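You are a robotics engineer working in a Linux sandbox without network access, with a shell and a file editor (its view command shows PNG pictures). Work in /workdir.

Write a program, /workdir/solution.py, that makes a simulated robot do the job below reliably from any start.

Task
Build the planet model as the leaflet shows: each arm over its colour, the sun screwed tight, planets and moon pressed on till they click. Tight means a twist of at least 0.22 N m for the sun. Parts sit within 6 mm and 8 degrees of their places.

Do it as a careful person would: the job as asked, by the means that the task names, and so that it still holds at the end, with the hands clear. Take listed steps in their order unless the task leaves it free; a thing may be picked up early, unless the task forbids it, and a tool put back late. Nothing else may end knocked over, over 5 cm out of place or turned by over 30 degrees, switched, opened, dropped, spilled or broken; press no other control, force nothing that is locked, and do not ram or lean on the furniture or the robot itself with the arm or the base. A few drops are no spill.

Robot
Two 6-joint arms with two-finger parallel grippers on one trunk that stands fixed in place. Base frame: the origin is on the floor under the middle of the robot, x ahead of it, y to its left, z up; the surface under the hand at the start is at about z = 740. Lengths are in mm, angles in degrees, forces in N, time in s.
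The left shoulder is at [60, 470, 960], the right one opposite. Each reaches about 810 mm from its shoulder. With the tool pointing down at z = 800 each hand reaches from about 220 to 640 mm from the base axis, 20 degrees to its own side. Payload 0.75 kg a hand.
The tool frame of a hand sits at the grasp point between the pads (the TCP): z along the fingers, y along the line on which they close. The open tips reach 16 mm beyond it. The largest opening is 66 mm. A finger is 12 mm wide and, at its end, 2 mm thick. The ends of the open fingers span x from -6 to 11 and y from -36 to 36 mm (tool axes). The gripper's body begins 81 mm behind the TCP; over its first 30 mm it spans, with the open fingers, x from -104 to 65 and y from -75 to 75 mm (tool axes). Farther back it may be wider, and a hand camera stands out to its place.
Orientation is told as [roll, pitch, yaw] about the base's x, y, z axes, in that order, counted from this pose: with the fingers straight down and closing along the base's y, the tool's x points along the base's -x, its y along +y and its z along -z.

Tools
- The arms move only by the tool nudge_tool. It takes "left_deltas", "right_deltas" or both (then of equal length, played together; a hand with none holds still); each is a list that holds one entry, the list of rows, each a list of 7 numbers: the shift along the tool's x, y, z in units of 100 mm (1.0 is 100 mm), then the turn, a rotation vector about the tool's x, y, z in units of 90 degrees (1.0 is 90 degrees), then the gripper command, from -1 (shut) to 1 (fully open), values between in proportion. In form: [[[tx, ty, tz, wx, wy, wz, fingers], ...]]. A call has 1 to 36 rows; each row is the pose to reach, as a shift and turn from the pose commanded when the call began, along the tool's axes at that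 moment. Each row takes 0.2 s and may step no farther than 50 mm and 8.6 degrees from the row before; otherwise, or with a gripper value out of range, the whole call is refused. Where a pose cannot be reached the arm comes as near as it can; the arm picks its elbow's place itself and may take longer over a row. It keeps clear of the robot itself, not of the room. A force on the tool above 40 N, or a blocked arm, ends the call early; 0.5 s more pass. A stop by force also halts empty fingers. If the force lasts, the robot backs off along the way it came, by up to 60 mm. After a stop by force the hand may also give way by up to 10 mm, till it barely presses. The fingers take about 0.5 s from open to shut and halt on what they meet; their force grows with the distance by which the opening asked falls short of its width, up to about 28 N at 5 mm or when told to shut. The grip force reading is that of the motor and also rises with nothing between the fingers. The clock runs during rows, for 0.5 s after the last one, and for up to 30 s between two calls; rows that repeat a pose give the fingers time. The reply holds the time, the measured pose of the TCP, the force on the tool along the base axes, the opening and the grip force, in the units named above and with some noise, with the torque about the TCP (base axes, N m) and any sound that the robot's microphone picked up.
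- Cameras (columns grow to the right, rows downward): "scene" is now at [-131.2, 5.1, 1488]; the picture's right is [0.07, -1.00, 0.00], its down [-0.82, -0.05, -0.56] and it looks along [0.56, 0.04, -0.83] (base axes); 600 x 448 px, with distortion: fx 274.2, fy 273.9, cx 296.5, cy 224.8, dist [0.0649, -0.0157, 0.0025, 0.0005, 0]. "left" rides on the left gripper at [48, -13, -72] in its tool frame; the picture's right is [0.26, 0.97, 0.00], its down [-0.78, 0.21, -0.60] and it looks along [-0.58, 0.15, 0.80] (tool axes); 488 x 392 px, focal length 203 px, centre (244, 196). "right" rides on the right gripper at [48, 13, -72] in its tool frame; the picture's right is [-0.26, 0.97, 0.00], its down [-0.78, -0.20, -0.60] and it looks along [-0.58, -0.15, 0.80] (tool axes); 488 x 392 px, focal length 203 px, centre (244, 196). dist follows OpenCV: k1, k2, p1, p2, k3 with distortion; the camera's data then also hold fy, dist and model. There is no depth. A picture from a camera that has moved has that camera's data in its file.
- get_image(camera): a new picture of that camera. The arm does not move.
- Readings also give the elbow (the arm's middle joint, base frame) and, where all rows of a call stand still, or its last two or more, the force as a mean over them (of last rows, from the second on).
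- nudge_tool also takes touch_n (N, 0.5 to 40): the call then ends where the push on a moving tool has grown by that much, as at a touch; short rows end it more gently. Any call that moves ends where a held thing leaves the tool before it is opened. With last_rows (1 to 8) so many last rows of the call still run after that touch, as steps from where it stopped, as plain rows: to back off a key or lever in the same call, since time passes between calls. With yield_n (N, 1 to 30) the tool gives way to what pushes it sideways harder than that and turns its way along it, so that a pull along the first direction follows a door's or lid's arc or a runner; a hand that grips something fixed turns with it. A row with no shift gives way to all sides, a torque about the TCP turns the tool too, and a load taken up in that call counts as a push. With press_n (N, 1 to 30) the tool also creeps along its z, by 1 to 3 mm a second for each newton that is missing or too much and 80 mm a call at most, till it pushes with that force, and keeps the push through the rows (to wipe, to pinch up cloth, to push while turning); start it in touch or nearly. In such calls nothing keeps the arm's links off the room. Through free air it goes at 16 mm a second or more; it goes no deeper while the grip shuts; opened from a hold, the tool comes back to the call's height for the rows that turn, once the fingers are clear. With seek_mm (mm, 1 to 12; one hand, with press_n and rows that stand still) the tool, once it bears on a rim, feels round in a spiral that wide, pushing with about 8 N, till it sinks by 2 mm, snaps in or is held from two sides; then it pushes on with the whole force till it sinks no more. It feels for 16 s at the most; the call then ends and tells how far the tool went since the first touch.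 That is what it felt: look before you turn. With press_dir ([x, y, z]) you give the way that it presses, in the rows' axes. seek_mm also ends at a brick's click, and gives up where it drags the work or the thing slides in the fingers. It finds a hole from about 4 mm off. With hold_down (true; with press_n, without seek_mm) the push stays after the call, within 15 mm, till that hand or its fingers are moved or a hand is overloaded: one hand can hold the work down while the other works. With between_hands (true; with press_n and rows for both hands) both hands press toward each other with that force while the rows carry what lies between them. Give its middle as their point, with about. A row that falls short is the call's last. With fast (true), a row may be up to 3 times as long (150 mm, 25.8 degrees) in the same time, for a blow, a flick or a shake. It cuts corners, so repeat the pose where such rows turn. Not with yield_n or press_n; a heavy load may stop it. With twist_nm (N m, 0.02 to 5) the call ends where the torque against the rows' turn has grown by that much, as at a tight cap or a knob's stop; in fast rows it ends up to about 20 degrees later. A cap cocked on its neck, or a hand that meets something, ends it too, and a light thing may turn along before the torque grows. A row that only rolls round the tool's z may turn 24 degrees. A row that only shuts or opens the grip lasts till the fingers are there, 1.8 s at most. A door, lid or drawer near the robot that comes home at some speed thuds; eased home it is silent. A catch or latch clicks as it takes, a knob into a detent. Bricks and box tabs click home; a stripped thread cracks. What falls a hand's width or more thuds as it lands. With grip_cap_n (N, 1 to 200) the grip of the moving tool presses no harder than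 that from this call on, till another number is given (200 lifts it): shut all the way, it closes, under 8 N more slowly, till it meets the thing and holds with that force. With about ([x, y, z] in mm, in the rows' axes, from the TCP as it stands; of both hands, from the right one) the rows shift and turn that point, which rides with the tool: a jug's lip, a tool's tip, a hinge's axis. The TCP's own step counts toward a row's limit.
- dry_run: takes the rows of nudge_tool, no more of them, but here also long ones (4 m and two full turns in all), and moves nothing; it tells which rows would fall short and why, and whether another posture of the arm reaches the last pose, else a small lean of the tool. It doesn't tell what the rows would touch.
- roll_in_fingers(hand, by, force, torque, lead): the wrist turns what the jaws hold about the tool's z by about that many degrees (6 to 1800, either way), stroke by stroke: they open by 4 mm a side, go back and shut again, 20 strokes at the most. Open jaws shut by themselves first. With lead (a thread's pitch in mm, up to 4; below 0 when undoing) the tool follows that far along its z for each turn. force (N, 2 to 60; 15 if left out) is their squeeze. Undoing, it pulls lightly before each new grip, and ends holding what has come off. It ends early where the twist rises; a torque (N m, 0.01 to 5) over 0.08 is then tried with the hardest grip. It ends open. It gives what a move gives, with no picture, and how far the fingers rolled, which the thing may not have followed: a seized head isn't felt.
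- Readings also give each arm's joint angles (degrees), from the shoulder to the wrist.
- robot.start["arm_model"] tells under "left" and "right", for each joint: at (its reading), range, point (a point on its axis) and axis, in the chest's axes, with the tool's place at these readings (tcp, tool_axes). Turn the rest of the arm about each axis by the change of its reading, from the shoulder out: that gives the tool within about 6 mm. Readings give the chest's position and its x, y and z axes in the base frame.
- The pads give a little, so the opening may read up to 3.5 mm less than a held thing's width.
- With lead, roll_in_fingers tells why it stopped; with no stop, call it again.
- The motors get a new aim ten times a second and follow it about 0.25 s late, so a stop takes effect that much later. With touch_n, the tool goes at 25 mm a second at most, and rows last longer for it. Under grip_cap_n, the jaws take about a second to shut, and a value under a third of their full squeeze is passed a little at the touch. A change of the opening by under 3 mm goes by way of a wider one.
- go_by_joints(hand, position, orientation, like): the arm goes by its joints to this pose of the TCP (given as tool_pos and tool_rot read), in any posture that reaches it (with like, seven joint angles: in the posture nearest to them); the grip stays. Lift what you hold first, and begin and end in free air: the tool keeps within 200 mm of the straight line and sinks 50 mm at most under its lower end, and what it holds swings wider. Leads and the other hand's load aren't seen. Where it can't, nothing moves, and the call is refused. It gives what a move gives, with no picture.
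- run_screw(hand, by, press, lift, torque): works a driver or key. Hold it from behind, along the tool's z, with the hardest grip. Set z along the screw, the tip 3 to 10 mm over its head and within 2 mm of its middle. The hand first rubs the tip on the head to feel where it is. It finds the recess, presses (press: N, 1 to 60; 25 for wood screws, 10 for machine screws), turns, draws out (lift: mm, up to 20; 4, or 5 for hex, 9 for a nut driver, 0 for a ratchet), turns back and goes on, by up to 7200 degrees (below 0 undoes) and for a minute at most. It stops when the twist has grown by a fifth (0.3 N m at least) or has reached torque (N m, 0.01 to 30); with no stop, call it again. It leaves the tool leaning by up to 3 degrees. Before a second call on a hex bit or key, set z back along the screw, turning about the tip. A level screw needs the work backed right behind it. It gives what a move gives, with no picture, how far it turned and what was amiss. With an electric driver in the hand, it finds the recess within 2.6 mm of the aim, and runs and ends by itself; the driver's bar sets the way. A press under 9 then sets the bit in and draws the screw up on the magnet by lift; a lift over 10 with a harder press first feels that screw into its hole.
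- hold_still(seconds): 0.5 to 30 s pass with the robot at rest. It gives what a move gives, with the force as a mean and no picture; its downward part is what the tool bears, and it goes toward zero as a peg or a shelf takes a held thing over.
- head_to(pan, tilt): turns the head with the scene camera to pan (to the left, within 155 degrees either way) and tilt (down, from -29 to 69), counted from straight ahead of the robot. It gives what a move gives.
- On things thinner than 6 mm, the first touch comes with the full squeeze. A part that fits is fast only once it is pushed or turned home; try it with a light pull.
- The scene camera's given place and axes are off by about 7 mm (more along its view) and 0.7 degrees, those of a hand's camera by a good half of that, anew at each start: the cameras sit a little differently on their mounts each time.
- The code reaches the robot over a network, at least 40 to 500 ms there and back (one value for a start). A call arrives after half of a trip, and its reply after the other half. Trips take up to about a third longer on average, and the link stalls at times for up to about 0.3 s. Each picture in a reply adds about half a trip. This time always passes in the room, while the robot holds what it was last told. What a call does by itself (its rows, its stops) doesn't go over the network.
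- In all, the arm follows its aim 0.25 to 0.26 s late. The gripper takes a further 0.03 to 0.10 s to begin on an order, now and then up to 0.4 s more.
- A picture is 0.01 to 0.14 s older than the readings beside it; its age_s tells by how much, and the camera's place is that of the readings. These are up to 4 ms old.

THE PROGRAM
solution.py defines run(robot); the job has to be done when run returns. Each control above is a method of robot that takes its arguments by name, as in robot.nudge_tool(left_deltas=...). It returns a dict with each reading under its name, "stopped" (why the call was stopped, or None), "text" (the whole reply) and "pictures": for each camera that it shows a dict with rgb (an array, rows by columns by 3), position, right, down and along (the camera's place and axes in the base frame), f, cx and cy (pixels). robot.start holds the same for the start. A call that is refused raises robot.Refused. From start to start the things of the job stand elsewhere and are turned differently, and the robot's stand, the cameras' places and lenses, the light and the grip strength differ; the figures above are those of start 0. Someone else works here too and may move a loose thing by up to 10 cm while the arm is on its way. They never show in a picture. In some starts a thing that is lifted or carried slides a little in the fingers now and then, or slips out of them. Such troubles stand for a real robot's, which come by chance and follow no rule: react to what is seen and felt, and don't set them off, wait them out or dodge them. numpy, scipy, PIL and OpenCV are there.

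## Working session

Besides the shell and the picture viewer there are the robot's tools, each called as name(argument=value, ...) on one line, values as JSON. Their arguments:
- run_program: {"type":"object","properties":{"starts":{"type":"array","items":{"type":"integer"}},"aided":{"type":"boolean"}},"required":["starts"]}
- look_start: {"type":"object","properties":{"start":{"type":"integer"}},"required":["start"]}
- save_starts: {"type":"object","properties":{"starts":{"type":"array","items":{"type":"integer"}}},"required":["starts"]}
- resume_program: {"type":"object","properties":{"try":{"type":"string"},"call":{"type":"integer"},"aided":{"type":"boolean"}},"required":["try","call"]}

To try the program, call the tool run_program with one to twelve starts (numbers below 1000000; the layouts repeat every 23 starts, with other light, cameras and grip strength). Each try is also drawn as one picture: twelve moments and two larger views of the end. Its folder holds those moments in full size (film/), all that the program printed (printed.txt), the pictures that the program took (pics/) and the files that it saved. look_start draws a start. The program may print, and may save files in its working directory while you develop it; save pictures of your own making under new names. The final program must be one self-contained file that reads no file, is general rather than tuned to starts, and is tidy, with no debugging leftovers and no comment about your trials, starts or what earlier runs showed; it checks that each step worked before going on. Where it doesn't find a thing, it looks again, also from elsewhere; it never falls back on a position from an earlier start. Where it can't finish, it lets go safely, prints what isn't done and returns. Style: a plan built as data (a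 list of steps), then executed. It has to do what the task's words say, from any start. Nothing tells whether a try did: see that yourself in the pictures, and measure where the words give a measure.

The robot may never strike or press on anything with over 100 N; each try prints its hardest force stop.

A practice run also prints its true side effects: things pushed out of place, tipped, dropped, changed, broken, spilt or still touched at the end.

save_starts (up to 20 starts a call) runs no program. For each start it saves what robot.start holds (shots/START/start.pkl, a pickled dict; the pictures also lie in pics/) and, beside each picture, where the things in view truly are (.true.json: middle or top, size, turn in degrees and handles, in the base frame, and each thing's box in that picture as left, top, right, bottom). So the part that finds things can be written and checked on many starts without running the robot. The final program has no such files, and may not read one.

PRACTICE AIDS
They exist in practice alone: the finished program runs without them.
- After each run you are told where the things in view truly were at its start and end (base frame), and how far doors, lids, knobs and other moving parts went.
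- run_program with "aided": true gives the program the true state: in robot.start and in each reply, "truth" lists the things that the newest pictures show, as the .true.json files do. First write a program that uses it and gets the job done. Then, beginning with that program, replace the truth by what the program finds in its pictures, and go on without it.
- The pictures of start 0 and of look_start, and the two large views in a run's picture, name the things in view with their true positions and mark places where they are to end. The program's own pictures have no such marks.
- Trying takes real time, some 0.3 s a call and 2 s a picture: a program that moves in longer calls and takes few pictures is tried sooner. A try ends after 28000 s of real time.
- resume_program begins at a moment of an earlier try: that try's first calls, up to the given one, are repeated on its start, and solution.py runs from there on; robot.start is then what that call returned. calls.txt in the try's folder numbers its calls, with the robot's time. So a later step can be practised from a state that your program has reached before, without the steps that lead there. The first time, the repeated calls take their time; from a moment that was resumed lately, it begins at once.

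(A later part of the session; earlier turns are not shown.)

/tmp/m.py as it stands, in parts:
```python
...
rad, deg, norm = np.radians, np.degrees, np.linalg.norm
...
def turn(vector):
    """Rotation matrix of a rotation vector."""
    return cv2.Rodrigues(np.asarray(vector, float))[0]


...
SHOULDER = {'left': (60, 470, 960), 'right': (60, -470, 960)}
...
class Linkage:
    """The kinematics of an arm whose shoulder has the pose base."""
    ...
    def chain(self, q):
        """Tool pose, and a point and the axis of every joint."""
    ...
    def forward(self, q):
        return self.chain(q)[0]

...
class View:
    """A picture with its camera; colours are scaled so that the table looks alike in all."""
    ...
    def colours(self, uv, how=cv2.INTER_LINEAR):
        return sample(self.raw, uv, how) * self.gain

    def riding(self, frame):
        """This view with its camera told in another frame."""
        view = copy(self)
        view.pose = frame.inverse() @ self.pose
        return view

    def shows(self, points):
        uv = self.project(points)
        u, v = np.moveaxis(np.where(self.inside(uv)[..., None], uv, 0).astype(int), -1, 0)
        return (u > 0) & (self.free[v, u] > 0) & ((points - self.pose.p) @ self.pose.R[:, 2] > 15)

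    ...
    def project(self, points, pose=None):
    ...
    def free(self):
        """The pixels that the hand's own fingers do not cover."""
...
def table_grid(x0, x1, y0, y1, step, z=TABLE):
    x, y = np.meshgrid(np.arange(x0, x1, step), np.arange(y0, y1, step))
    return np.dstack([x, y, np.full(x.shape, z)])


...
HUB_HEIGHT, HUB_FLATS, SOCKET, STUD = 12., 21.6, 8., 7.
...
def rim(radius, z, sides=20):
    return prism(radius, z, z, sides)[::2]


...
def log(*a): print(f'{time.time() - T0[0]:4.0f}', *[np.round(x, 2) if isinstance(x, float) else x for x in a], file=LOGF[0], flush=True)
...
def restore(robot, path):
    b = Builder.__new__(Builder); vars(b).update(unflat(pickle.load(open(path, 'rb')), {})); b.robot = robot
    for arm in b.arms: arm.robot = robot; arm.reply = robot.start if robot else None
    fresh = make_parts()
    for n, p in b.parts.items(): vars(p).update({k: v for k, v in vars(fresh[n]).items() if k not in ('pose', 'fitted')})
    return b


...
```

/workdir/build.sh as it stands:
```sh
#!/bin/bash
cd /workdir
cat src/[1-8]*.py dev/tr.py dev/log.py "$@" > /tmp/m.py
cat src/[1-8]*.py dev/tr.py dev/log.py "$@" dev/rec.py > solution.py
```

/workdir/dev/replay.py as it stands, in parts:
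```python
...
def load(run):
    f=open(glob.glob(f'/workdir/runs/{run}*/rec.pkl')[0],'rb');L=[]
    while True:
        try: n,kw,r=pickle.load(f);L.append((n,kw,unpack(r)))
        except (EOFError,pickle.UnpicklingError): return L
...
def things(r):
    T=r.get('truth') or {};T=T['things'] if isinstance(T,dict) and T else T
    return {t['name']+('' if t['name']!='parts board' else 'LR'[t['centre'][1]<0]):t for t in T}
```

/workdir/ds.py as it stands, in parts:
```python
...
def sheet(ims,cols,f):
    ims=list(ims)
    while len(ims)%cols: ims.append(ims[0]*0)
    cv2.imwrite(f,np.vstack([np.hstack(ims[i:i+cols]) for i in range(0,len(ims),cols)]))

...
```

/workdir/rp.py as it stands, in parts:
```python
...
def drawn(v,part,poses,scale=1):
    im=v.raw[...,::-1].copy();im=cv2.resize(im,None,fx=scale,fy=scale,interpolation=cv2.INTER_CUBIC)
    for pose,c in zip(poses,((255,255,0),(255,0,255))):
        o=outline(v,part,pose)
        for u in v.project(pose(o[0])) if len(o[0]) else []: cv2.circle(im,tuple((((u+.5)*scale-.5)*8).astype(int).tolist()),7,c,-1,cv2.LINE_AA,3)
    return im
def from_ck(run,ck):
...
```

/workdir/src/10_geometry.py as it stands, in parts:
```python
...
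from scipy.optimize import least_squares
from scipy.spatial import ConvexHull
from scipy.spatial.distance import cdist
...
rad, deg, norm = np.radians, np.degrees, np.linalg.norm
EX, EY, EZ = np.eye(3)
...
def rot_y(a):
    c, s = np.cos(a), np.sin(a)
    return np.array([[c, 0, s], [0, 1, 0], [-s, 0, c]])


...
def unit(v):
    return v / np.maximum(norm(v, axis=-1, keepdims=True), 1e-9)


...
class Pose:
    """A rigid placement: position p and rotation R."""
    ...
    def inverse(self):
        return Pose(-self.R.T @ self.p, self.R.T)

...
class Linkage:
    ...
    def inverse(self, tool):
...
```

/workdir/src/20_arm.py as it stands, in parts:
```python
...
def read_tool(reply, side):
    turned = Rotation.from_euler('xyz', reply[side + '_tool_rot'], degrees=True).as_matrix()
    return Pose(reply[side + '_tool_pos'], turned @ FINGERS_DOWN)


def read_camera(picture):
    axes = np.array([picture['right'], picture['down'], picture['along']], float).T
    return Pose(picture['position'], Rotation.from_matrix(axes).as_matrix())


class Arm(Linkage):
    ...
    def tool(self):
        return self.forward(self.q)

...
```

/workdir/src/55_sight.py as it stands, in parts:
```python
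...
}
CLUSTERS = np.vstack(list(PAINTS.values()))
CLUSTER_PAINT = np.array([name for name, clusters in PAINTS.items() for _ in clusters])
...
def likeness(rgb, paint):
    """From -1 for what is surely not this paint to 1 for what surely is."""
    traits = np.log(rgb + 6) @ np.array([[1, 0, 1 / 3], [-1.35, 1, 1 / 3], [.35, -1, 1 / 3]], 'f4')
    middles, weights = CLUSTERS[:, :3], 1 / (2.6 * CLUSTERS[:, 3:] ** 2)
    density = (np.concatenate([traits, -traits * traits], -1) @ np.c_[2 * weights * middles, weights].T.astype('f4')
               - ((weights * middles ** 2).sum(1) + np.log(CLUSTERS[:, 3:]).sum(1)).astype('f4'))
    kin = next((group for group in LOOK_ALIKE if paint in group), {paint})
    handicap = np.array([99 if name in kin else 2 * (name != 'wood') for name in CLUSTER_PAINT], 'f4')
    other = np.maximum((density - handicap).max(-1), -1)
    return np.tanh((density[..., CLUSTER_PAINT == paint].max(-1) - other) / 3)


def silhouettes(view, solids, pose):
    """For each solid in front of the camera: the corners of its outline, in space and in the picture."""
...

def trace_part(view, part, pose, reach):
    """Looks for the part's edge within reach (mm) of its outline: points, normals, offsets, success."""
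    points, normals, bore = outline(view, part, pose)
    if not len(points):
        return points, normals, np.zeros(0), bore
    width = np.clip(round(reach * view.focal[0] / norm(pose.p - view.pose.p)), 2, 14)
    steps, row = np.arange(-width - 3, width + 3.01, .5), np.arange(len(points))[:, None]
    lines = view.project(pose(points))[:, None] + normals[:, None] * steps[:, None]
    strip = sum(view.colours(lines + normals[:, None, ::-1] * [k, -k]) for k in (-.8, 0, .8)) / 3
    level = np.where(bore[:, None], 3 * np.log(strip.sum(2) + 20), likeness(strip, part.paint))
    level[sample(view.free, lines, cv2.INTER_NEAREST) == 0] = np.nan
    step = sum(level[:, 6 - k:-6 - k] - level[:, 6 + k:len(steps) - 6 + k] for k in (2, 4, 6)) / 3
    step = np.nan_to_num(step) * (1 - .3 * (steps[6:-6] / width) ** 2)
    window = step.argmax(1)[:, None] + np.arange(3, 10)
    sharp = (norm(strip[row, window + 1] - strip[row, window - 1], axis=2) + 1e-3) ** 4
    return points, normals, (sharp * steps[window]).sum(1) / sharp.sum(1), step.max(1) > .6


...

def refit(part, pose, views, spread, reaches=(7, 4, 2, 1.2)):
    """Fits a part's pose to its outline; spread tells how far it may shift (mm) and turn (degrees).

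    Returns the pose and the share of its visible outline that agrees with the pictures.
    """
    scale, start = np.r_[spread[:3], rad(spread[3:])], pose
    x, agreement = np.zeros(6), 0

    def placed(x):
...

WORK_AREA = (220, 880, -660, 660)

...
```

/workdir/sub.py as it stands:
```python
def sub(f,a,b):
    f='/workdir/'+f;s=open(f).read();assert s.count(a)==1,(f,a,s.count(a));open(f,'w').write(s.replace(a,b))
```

View /workdir/v/a.png

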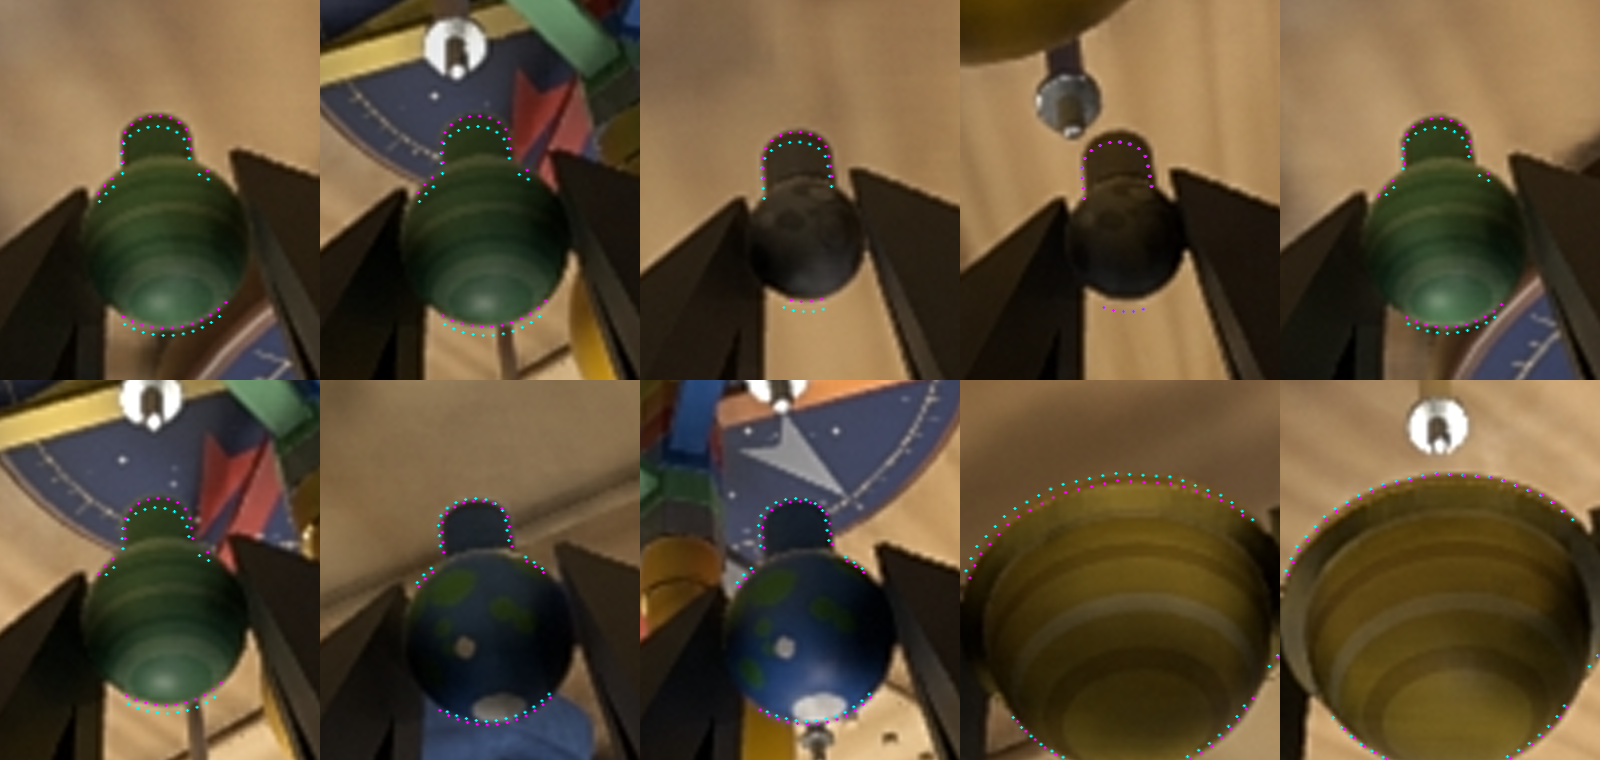

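```bash
cd /workdir; python3 - <<'E'
from sub import sub
sub('src/55_sight.py','''def trace_part(view, part, pose, reach):''','''def own_colours(view, part, pose):
    """A likeness learnt from what the picture shows on the part and round about it."""
    mask = np.zeros(view.free.shape, 'u1')
    for solids, value in ((part.solids, 1), ([part.hole] * (part.kind == 'ring'), 0)):
        for _, uv, _ in silhouettes(view, solids, pose):
            cv2.fillConvexPoly(mask, (uv * 8).astype('i4'), value, shift=3)
    inside, outside = (cv2.distanceTransform(area, cv2.DIST_L2, 3) for area in (mask, 1 - mask))
    samples = [np.log(view.raw[area & (view.free > 0)] * view.gain + 8)
               for area in ((inside > 2.5) & (inside < 12), (outside > 4) & (outside < 14))]
    if min(map(len, samples)) < 20:
        return None
    trees = [KDTree(colours[::1 + len(colours) // 400] @ TRAITS * [3, 2, 1]) for colours in samples]

    def judge(rgb):
        own, other = (tree.query(np.log(rgb + 8) @ TRAITS * [3, 2, 1], 12)[0].mean(-1) for tree in trees)
        return np.tanh(np.log((other + .03) / (own + .03)))
    return judge


def trace_part(view, part, pose, reach, judge):''')
sub('src/55_sight.py','''    level = np.where(bore[:, None], 3 * np.log(strip.sum(2) + 20), likeness(strip, part.paint))
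''','''    level = judge(strip) if judge else likeness(strip, part.paint)
    level = np.where(bore[:, None], 3 * np.log(strip.sum(2) + 20), level)
''')
sub('src/55_sight.py','reaches=(7, 4, 2, 1.2)):','reaches=(7, 4, 2, 1.2), judge=None):')
sub('src/55_sight.py','trace_part(view, part, pose, reach)\n','trace_part(view, part, pose, reach, judge)\n')
sub('src/55_sight.py',"np.log(rgb + 6) @ np.array([[1, 0, 1 / 3], [-1.35, 1, 1 / 3], [.35, -1, 1 / 3]], 'f4')","np.log(rgb + 6) @ TRAITS")
sub('src/55_sight.py',"CLUSTERS = np.vstack","TRAITS = np.array([[1, 0, 1 / 3], [-1.35, 1, 1 / 3], [.35, -1, 1 / 3]], 'f4')\nCLUSTERS = np.vstack")
sub('src/10_geometry.py',"import ConvexHull","import ConvexHull, KDTree")
sub('src/55_sight.py','''WORK_AREA = (220''','''def fit_held(part, held, view):
    """Fits a part in the fingers, in the tool's frame: where it was, or where it has slid to."""
    fits = []
    for start in (held, refit(part, held, [view], [5, .3, 5, 1, 10, 1], (8, 6, 4, 2))[0]):
        for _ in range(2):
            pose, merit = refit(part, start, [view], [1.5, .3, 1, .6, 1.5, .6], (3, 2, 1.2),
                                own_colours(view, part, start))
            start = pose
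        fits.append((pose, merit))
    return fits[int(fits[1][1] > fits[0][1] + .08)]


def pin_edges(view, top):
    """Points on the outline of a pin's rod, stud and flange, and the outline's direction there."""
    across = unit(np.cross(top - view.pose.p, EZ))
    rows = [(side * radius, 0, z, 0, 0, 1) for side in (-1, 1)
            for radius, heights in ((2.9, np.arange(-45, -13, 1.5)), (2, np.arange(-5, -1, .7))) for z in heights]
    rows += [(x, y, -STUD - 1.2 * (y < 0), -y, x, 0) for x, y, _ in rim(4.6, 0, 30) if y < 0 or abs(x) > 2.3]
    rows = np.reshape(rows, (-1, 2, 3)) @ [across, np.cross(EZ, across), EZ]
    return top + rows[:, 0], rows[:, 1]


def find_pin(views, top, reach):
    """Where the top of a bright metal pin is, and how well its edges stand out from what is near."""
    def strength(shifts):
        total = 0
        for view in views:
            points, along = pin_edges(view, top)
            across = .6 * unit(view.project(points + along / 10) - view.project(points))[:, ::-1] * [1, -1]
            uv = view.project(points + shifts[:, None])
            step = norm(np.log(view.colours(uv + across) + 20) - np.log(view.colours(uv - across) + 20), axis=2)
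            total += np.tanh(step / .25) @ view.shows(points) / len(points)
        return total / len(views)

    coarse = table_grid(-reach, reach + .1, -reach, reach + .1, .5, 0).reshape(-1, 3)
    about = strength(coarse)
    fine = coarse[about.argmax()] + np.mgrid[-1:1.1:.2, -1:1.1:.2, -1:1.1:.25].reshape(3, -1).T
    close = strength(fine) - .02 * fine[:, 2] ** 2
    return top + fine[close.argmax()], close.max() - np.median(about)


WORK_AREA = (220''')
E
./build.sh dev/t_pl.py
cat > t24.py <<'E'
from rp import *
ims=[]
for run,ck,name,h in (('024_start25',13,'green planet',('green',0)),('024_start25',75,'grey planet',('grey',0)),('026_start25',19,'green planet',('green',0)),('026_start25',74,'blue planet',('blue',0)),('026_start25',129,'yellow planet',('yellow',0))):
    b=restore(None,f'runs/{run}/ck_{ck}.pkl');L=load(run);a=b.arms[1];part=b.parts[name]
    gi=max(i for i in range(ck) if L[i][0]=='nudge_tool' and L[i][1]['right_deltas'][0][-1][6]>-1)
    a.reply=L[gi][2];held=a.tool.inverse()@part.pose;held.p[1]=0
    for i in(ck-2,ck):
        a.reply=L[i-1][2];pic=L[i][2]['pictures']['right'];v=View(pic,a,a.nominal.inverse(read_camera(pic)@a.given_mount.inverse()));r=v.riding(v.tool)
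        t0=time.time();seen,mer=fit_held(part,held,r)
        t=things(L[i][2]).get(name);print(name,held.p,seen.p-held.p,'socket',seen([0,0,-part.foot])-held([0,0,-part.foot]),round(mer,2),'tilt',deg((v.tool@seen).tilt).round(1),deg((v.tool@held).tilt).round(1),t and t['tilt'],round(time.time()-t0,2))
        for d in ([4,0,3],[-3,0,-4]):
            s2,m2=fit_held(part,Pose(held.p+d,rot_y(.1)@held.R),r);print('      off',s2([0,0,-part.foot])-seen([0,0,-part.foot]),round(m2,2))
        im=drawn(r,part,[held,seen],4);u,w=(r.project(held([0,0,-5]))*4).astype(int);ims.append(im[w-220:w+160,u-160:u+160])
    c=b.parts[h[0]+' arm'];x,z=c.pins[0];top=c.pose([x,0,z-.4]);p,s=find_pin([v],top,7);print('   pin',(p-top)@c.pose.R,round(s,2))
sheet(ims,5,'v/a.png')
b,V,L=from_ck('023_start25',4);S={}
for line in open('runs/023_start25/log.txt'):
    w=line.split()
    if w[1]=='stud': S.setdefault((w[3],int(w[4])),{}).setdefault(w[2],[]).append(V[int(w[5])])
for (c,x),d in S.items():
    part=b.parts[c+' arm'];h=dict(part.pins)[x];top=part.pose([x,0,h-.4])
    for side,vs in d.items():
        print(c,x,side[0],*[f'{(p-top)@part.pose.R} {s:.2f}' for vv in(vs,vs[:1],vs[1:]) for p,s in[find_pin(vv,top,7)]],'| nothing',round(find_pin(vs,top+[14,14,0],7)[1],2))
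E
python3 t24.py; python3 - <<'E'
import json,glob
Y=[]
for f in sorted(glob.glob('/workdir/shots/*/**/*scene*.true.json',recursive=True)):
    T=json.load(open(f));T=T if isinstance(T,list) else T.get('things',T)
    Y+=[t['yaw'] for t in T if t['name']=='star dial']
print(sorted(Y))
E
```

```text
green planet [3.04 0.   6.87] [1.16 0.34 0.07] socket [ 1.46  0.44 -0.01] 0.68 tilt 3.1 2.0 3 0.08
      off [0.13 0.09 0.13] 0.71
      off [ 0.22  0.11 -0.05] 0.71
green planet [3.04 0.   6.87] [0.94 0.26 0.55] socket [1.14 0.35 0.5 ] 0.71 tilt 2.1 1.5 2 0.07
      off [ 0.05 -0.19  1.06] 0.68
      off [-0.01 -0.    0.51] 0.69
   pin [ 0.13 -1.51  0.  ] 0.48
grey planet [ 2.89  0.   10.38] [1.1  0.36 0.83] socket [1.1  0.45 0.84] 0.59 tilt 3.8 3.7 4 0.06
      off [-0.99 -0.2   2.14] 0.59
      off [-0.85 -0.15  1.79] 0.59
grey planet [ 2.89  0.   10.38] [1.11 0.38 0.83] socket [1.1  0.47 0.84] 0.53 tilt 2.1 2.0 3 0.05
      off [-0.25 -0.16  1.36] 0.59
      off [-2.62 -0.47 -5.3 ] 0
   pin [-0.67 -1.47 -0.25] 0.36
green planet [2.45 0.   8.75] [1.  0.3 0. ] socket [ 1.26  0.41 -0.07] 0.62 tilt 2.8 1.9 2 0.07
      off [0.23 0.15 0.03] 0.68
      off [ 0.29  0.18 -0.14] 0.63
green planet [2.45 0.   8.75] [0.93 0.23 0.42] socket [1.02 0.34 0.4 ] 0.64 tilt 1.6 1.4 2 0.07
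      off [-0.04  0.12  0.43] 0.64
      off [0.05 0.15 0.24] 0.64
   pin [-0.07 -1.5   0.  ] 0.47
blue planet [3.29 0.   9.14] [-0.6   0.23  0.39] socket [-0.53  0.28  0.36] 0.7 tilt 3.3 3.2 3 0.08
      off [-2.51 -0.48  3.82] 0.64
      off [-0.11  0.01  0.21] 0.67
blue planet [3.29 0.   9.14] [-0.58  0.28  0.34] socket [-0.58  0.36  0.34] 0.7 tilt 0.8 0.9 1 0.12
      off [ 17.35  -0.95 -14.05] 0.3
      off [-0.07 -0.03  0.65] 0.68
   pin [-1.2  -1.49  0.  ] 0.46
yellow planet [2.99 0.   7.39] [-0.84  0.2   0.31] socket [-0.75  0.2   0.3 ] 0.74 tilt 1.8 1.6 2 0.1
      off [ 0.57 -0.05  0.04] 0.73
      off [ 0.49 -0.05  0.05] 0.72
yellow planet [2.99 0.   7.39] [-0.16  0.4  -0.21] socket [-0.36  0.35 -0.18] 0.76 tilt 0.8 1.2 2 0.1
      off [-1.09 -0.06  0.35] 0.76
      off [ 2.16  0.08 -0.87] 0.75
   pin [-0.41  0.35  0.  ] 0.56
green 66 r [-0.06 -1.2  -0.25] 0.48 [ 0.04 -1.3  -0.25] 0.49 [-0.03 -0.7   0.  ] 0.54 | nothing 0.09
green 66 l [-0.36 -1.28  0.25] 0.59 [ 0.15 -1.01 -0.25] 0.54 [-0.77 -1.46  0.25] 0.66 | nothing 0.13
yellow 160 r [-0.31  0.18  0.25] 0.63 [ 0.53  0.5  -0.25] 0.61 [-0.5   0.53  0.  ] 0.71 | nothing 0.07
yellow 160 l [-0.32  0.62  0.25] 0.65 [-0.32  0.62  0.25] 0.65 [-0.05  0.76  0.  ] 0.71 | nothing 0.15
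red 106 r [-0.51  0.69  0.5 ] 0.61 [-0.18  1.19  0.25] 0.59 [-0.01  0.36  0.  ] 0.70 | nothing 0.21
red 106 l [-0.26  0.52  0.25] 0.54 [-0.26  0.52  0.25] 0.55 [-0.53  0.1   0.  ] 0.54 | nothing 0.28
grey 50 r [-0.07 -1.5   0.  ] 0.50 [ 0.12 -1.71 -0.25] 0.67 [-0.06 -1.3  -0.25] 0.35 | nothing 0.19
grey 50 l [-0.27 -1.49  0.25] 0.47 [-0.47 -1.48  0.  ] 0.51 [-0.27 -1.49  0.25] 0.44 | nothing 0.22
orange 130 r [0.44 0.23 0.  ] 0.50 [0.35 0.41 0.25] 0.62 [0.27 0.14 0.  ] 0.43 | nothing 0.22
orange 130 l [0.35 0.41 0.  ] 0.55 [0.8  0.41 0.25] 0.49 [0.22 0.67 0.  ] 0.64 | nothing 0.27
blue 85 r [-0.53 -1.56  0.75] 0.43 [-2.08 -1.75  0.  ] 0.37 [-0.5  -2.06  0.  ] 0.53 | nothing 0.12
blue 85 l [-0.65 -1.01  0.25] 0.50 [-0.24 -0.92  0.  ] 0.56 [-0.99 -0.79  0.  ] 0.50 | nothing 0.22
blue 111 r [ 0.39 -1.8   0.5 ] 0.49 [ 0.43 -3.02  0.  ] 0.58 [-0.17 -1.56  0.  ] 0.43 | nothing 0.26
blue 111 l [ 0.47 -1.49  0.5 ] 0.46 [ 0.3  -1.38  0.25] 0.43 [ 0.88 -1.4   0.  ] 0.52 | nothing 0.27
[-177.0, -175.0, -173.0, -91.0, -90.0, -90.0, -90.0, -90.0, -89.0, -88.0, -87.0, -85.0, -84.0, -83.0, -83.0, -78.0, -77.0, -18.0, 6.0, 11.0, 69.0, 99.0, 112.0]
```

```bash
cd /workdir; cat > t25.py <<'E'
from rp import *
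def rows(L,side,C):
    K=Linkage(Pose(SHOULDER[side]))
    for i,(n,kw,r) in enumerate(L):
        if n=='nudge_tool' and side+'_deltas' in kw:
            rows=np.array(kw[side+'_deltas'][0]);Q=[K.inverse(C)]+[K.inverse(C@Pose(d[:3]*100,turn(d[3:6]*np.pi/2))) for d in rows];C=C@Pose(rows[-1,:3]*100,turn(rows[-1,3:6]*np.pi/2))
            q=K.inverse(read_tool(r,side));Q=deg(np.array(Q));run_=np.zeros(6)
            for j in range(6):
                d=np.diff(Q[:,j]);d=d[abs(d)>1e-2]
                if len(d):
                    s=np.sign(d[-1]);k=len(d)
                    while k>0 and np.sign(d[k-1])==s:k-=1
                    run_[j]=d[k:].sum()
            yield i,len(rows),deg(q),Q[-1]-deg(q),run_,r[side+'_ft_force'][2],r['clock']
if __name__=='__main__':
  L=load('026_start25');b=restore(None,'runs/026_start25/ck_19.pkl');a=b.arms[1]
  for i,n,q,lead,run_,f,t in rows(L[20:],'right',a.nominal.forward(a.command)):
    if abs(run_[1])>1 and f<7: print(i+20,n,q.round(),lead.round(1),run_.round(1))
  L=load('018_start25');print()
  for i,n,q,lead,run_,f,t in rows(L,'right',read_tool(L[0][2],'right')):
    if n==9 and f<7 and i>90: print(i,t,q.round(),lead.round(1),run_.round(1))
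E
python3 t25.py
```

```text
20 9 [58. 23. 89.  0. 55. -6.] [-0.2  0.1  0.3  0.7 -0.6 -0.2] [-1.   2.9  3.4  2.6 -4.9 -0.7]
25 4 [58. 23. 88. -0. 56. -6.] [-0.  -2.4 -0.5  0.5 -0.2 -0. ] [ 0.  -2.  -1.6  0.   2.5  0. ]
26 3 [57. 23. 85.  0. 61. -6.] [-0.  -2.7  0.1  0.4 -0.5 -0. ] [ 0.  -1.2 -2.9  0.   5.2  0. ]
30 3 [58. 32. 69. -2. 81. -5.] [ 0.  -0.1 -0.5  0.3  0.1  0.1] [  0.8  11.5 -16.7  -2.1  20.1   1.4]
31 9 [58. 32. 70. -2. 79. -5.] [-0.3 -0.3  0.7  0.7 -0.9 -0.2] [-1.   2.4  3.6  2.3 -4.4 -0.6]
32 10 [58. 32. 69. -2. 80. -5.] [-0.3 -0.4  0.7  0.6 -0.8 -0.1] [-1.   2.4  3.7  2.3 -4.4 -0.6]
58 5 [58. 32. 63. -2. 88. -6.] [ 0.1 -2.5 -0.6  0.1 -0.2  0.2] [ 0.  -2.8 -7.4  0.   9.   0. ]
62 14 [ 29.  60.  34. -18.  71.  48.] [-0.  -0.6  0.6 -0.2 -1.2  0.5] [-29.1  30.2 -27.5 -16.6 -18.2  53.3]
64 1 [ 29.  51.  56. -20.  58.  52.] [ 0.2 -3.6  2.5 -0.3 -1.8  0.8] [  0.8 -11.7  24.2  -2.2 -13.1   5. ]
65 6 [ 30.  53.  59. -21.  53.  54.] [ 0.2 -0.2  0.8 -0.2 -0.8  0.5] [ 0.   5.3  1.1 -1.  -4.   1.7]
67 9 [ 29.  56.  60. -21.  51.  56.] [-0.2 -0.3  0.8  0.1 -0.9  0.3] [-1.   3.5  1.8  2.5 -3.3  1.3]
68 10 [ 29.  55.  59. -21.  52.  55.] [-0.2 -0.2  0.6  0.4 -0.9  0.1] [-1.   3.4  1.9  2.5 -3.3  1.3]
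70 4 [ 29.  55.  57. -20.  55.  54.] [-0.1 -2.8  0.4 -0.2 -0.9  0. ] [ 0.  -2.8 -1.4  0.6  2.7 -1.2]
71 6 [ 29.  53.  57. -19.  59.  52.] [-0.  -2.9 -0.5 -0.1  0.1  0.2] [ 0.  -2.4 -1.8  1.4  5.2 -1.8]
73 28 [68. 14. 99. -5. 46.  7.] [ 0.   0.7  0.1  0.1 -1.   0.2] [ 38.9   5.   64.1  -1.1 -41.2   1.2]
75 9 [ 68.  16. 101.  -5.  42.   8.] [-0.2  0.2  0.2  0.9 -0.4 -0.6] [-1.   3.1  3.1  2.8 -4.7  0.8]
81 4 [ 68.  16. 101.  -5.  42.   8.] [ 0.  -2.3 -0.2  0.2 -0.5  0.2] [ 0.  -2.2 -1.5  0.5  2.7  0. ]
82 3 [68. 15. 98. -5. 48.  8.] [ 0.  -2.3 -0.3  0.7 -0.6 -0.5] [ 0.  -1.5 -3.   0.4  5.7 -0.8]
86 5 [67. 28. 75. -1. 79.  5.] [-0.1 -0.  -0.4  0.3 -0.1 -0. ] [ -1.3  15.4 -23.3   3.5  30.8  -2.8]
87 9 [67. 29. 76. -2. 76.  5.] [-0.1 -0.3  0.7  0.6 -0.5 -0.2] [-1.   2.5  3.5  2.2 -4.4 -0.6]
88 9 [67. 28. 76. -1. 77.  5.] [ 0.  -0.5  0.8  0.4 -0.9  0.1] [-1.   2.5  3.6  2.2 -4.4 -0.6]
113 1 [67. 29. 75. -2. 77.  5.] [-0.1 -0.5 -0.1  0.1 -0.2 -0.1] [-0.  -3.7 -1.7 -0.3  0.4  0. ]
114 5 [67. 28. 69. -2. 86.  5.] [-0.  -2.7 -0.3  0.1 -0.2  0.1] [ 0.  -3.1 -7.1  0.   9.1  0. ]
118 15 [ 44.  22. 107. -11.  49.  66.] [-0.1 -0.3 -0.5  0.3 -0.1 -0.4] [-22.9  14.8  -5.7  -8.3 -37.6  60.2]
120 2 [ 48.  15. 119. -12.  43.  70.] [ 0.5 -2.4  0.3  0.2  0.1 -0. ] [ 3.7 -9.  13.3 -1.1 -5.1  4.7]
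121 6 [ 48.  19. 120. -13.  38.  72.] [ 0.2  0.2  0.5  0.3 -0.6  0.1] [ 0.   7.3  1.2 -1.3 -6.1  1.7]
123 9 [ 48.  23. 121. -13.  34.  73.] [-0.   0.5  0.5  0.  -0.7  0.1] [-1.   4.3  1.9  1.9 -4.8  1.5]
125 4 [ 48.  21. 120. -12.  37.  72.] [ 0.  -2.2  0.   0.1 -0.7 -0.2] [ 0.  -4.2 -1.3  1.1  3.4 -1.4]
126 6 [ 48.  17. 118. -11.  44.  70.] [ 0.  -2.1 -0.1  0.2 -0.3 -0.2] [ 0.  -4.7 -1.6  1.6  7.3 -1.9]
128 15 [46. 47. 42. -1. 85. -1.] [-0.1 -0.6  0.5  0.5 -0.6 -0.2] [ -1.8  36.4 -75.5   9.5  40.7 -71.3]
130 9 [46. 47. 47. -1. 80. -1.] [-0.2 -2.7  0.9  0.6 -0.9 -0.1] [-1.  -2.5  5.2  2.5 -5.3 -0.6]
135 4 [46. 46. 47. -1. 81. -1.] [ 0.  -1.9  0.3 -0.  -0.7  0.1] [ 0.  -1.4 -2.3  0.   2.5  0. ]
136 3 [46. 46. 42. -2. 86. -1.] [ 0.   0.2 -1.1  0.2  0.3 -0.1] [ 0.   2.6 -6.3  0.   6.5  0. ]
140 3 [ 46.  62.  17.  -1. 108.  -1.] [ 0.1  0.4 -0.5  0.3 -0.2  0.1] [  0.   15.3 -24.2   0.4  21.6   0. ]
142 9 [ 47.  59.  17.  -4. 107.  -1.] [-0.7  2.5 -4.9  2.7 -0.4 -0.5] [-1.   2.9  0.5  2.6 -3.  -0.6]

104 211.2 [ 45.  49.  72.  13.  50. -54.] [-0.2  0.5  0.7  0.6 -0.5 -0.4] [-1.   3.5  1.8  3.2 -3.6 -1.1]
105 213.6 [ 45.  49.  72.  13.  49. -54.] [-0.1  0.4  0.8  0.3 -0.6  0. ] [-1.   3.6  1.8  3.2 -3.6 -1.1]
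196 425.0 [ 7. 36. 97.  1. 46. -2.] [-0.1  0.3  0.8 -1.  -0.5  0.8] [-1.   3.8  1.8  2.6 -4.1 -0.9]
197 427.5 [ 7. 36. 97.  1. 46. -1.] [-0.4  0.3  0.9 -0.5 -0.5  0.3] [-1.   3.8  1.8  2.6 -4.1 -0.6]
204 440.2 [ 63.  47.  53.  -4.  81. 121.] [-0.3  0.   0.5  0.6 -0.1 -0.1] [-1.   2.5  5.5  2.4 -6.5  0.7]
211 454.8 [ 63.  47.  45.  -4.  90. 120.] [-0.1 -2.6  0.5  0.4 -0.5  0. ] [  0.   -4.6 -10.6   0.1  15.8  -0.8]
```

```bash
cd /workdir; cat > t26.py <<'E'
from t25 import *
D=[]
for run in('018_start0','018_start24','018_start25','018_start30','014_start24','014_start29','014_start34','014_start42'):
    L=load(run)
    for side in('left','right'):
        K=Linkage(Pose(SHOULDER[side]))
        for i,n,q,lead,run_,f,t in rows(L,side,read_tool(L[0][2],side)):
            if abs(f)<7:
                tool,P,A=K.chain(rad(q));c=P[3]*.55+tool.p*.45
                lever=np.array([np.cross(c-p,-EZ)@a for p,a in zip(P,A)])
                D.append((run+side,n,q,lead,run_,lever))
for j in range(6):
  for sg in(-1,1):
    for tag,sel in(('all',lambda d:1),('dips',lambda d:d[1] in(9,10))):
      S=[d for d in D if d[4][j]*sg>(3 if j==1 else .9 if j==0 else 1.3) and sel(d)]
      if len(S)<10: continue
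      X=np.array([[1,d[5][j]/100] for d in S]);y=np.array([d[3][j] for d in S]);w=np.ones(len(y))
      for _ in range(5): c=np.linalg.lstsq(X*w[:,None],y*w,rcond=None)[0];r=y-X@c;w=1/np.sqrt(1+(r/.3)**2)
      print(j,sg,tag,len(S),'coef',c,'lever',X[:,1].min().round(1),X[:,1].max().round(1),'mad',(1.48*np.median(abs(y-np.median(y)))).round(2),'->',(1.48*np.median(abs(r))).round(2))
E
python3 t26.py
```

```text
0 -1 all 767 coef [-0.18  0.  ] lever 0.0 0.0 mad 0.13 -> 0.13
0 -1 dips 233 coef [-0.17  0.  ] lever 0.0 0.0 mad 0.11 -> 0.11
0 1 all 284 coef [0.05 0.  ] lever 0.0 0.0 mad 0.18 -> 0.18
0 1 dips 28 coef [0.03 0.  ] lever 0.0 0.0 mad 0.22 -> 0.21
1 -1 all 329 coef [ 0.06 -0.37] lever 2.3 6.1 mad 0.53 -> 0.25
1 -1 dips 45 coef [ 0.07 -0.38] lever 2.3 5.8 mad 0.52 -> 0.25
1 1 all 493 coef [ 1.5 -0.2] lever 2.6 6.3 mad 0.32 -> 0.27
1 1 dips 116 coef [ 1.1  -0.12] lever 3.1 6.3 mad 0.23 -> 0.24
2 -1 all 357 coef [-0.67  0.11] lever 1.9 3.4 mad 0.45 -> 0.44
2 -1 dips 33 coef [-0.55  0.12] lever 2.2 3.4 mad 0.35 -> 0.5
2 1 all 897 coef [0.05 0.17] lever 1.5 3.5 mad 0.33 -> 0.32
2 1 dips 282 coef [0.04 0.18] lever 1.5 3.5 mad 0.33 -> 0.29
3 -1 all 191 coef [0.03 0.54] lever -0.6 0.7 mad 0.46 -> 0.39
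3 -1 dips 17 coef [0.03 0.71] lever -0.6 0.4 mad 0.5 -> 0.33
3 1 all 637 coef [0.37 0.46] lever -0.7 0.5 mad 0.47 -> 0.46
3 1 dips 210 coef [ 0.4  -0.03] lever -0.6 0.5 mad 0.5 -> 0.5
4 -1 all 911 coef [-0.41 -0.27] lever -0.6 0.6 mad 0.31 -> 0.3
4 -1 dips 283 coef [-0.35 -0.52] lever -0.6 0.6 mad 0.34 -> 0.3
4 1 all 397 coef [ 0.14 -0.18] lever -0.6 0.4 mad 0.32 -> 0.33
4 1 dips 31 coef [0.03 0.18] lever -0.6 0.4 mad 0.49 -> 0.46
5 -1 all 218 coef [-0.25 -0.  ] lever -0.0 0.0 mad 0.41 -> 0.4
5 -1 dips 32 coef [-0.29 -0.  ] lever -0.0 0.0 mad 0.36 -> 0.37
5 1 all 322 coef [0.13 0.  ] lever -0.0 0.0 mad 0.37 -> 0.37
5 1 dips 36 coef [0.19 0.  ] lever -0.0 0.0 mad 0.24 -> 0.25
```

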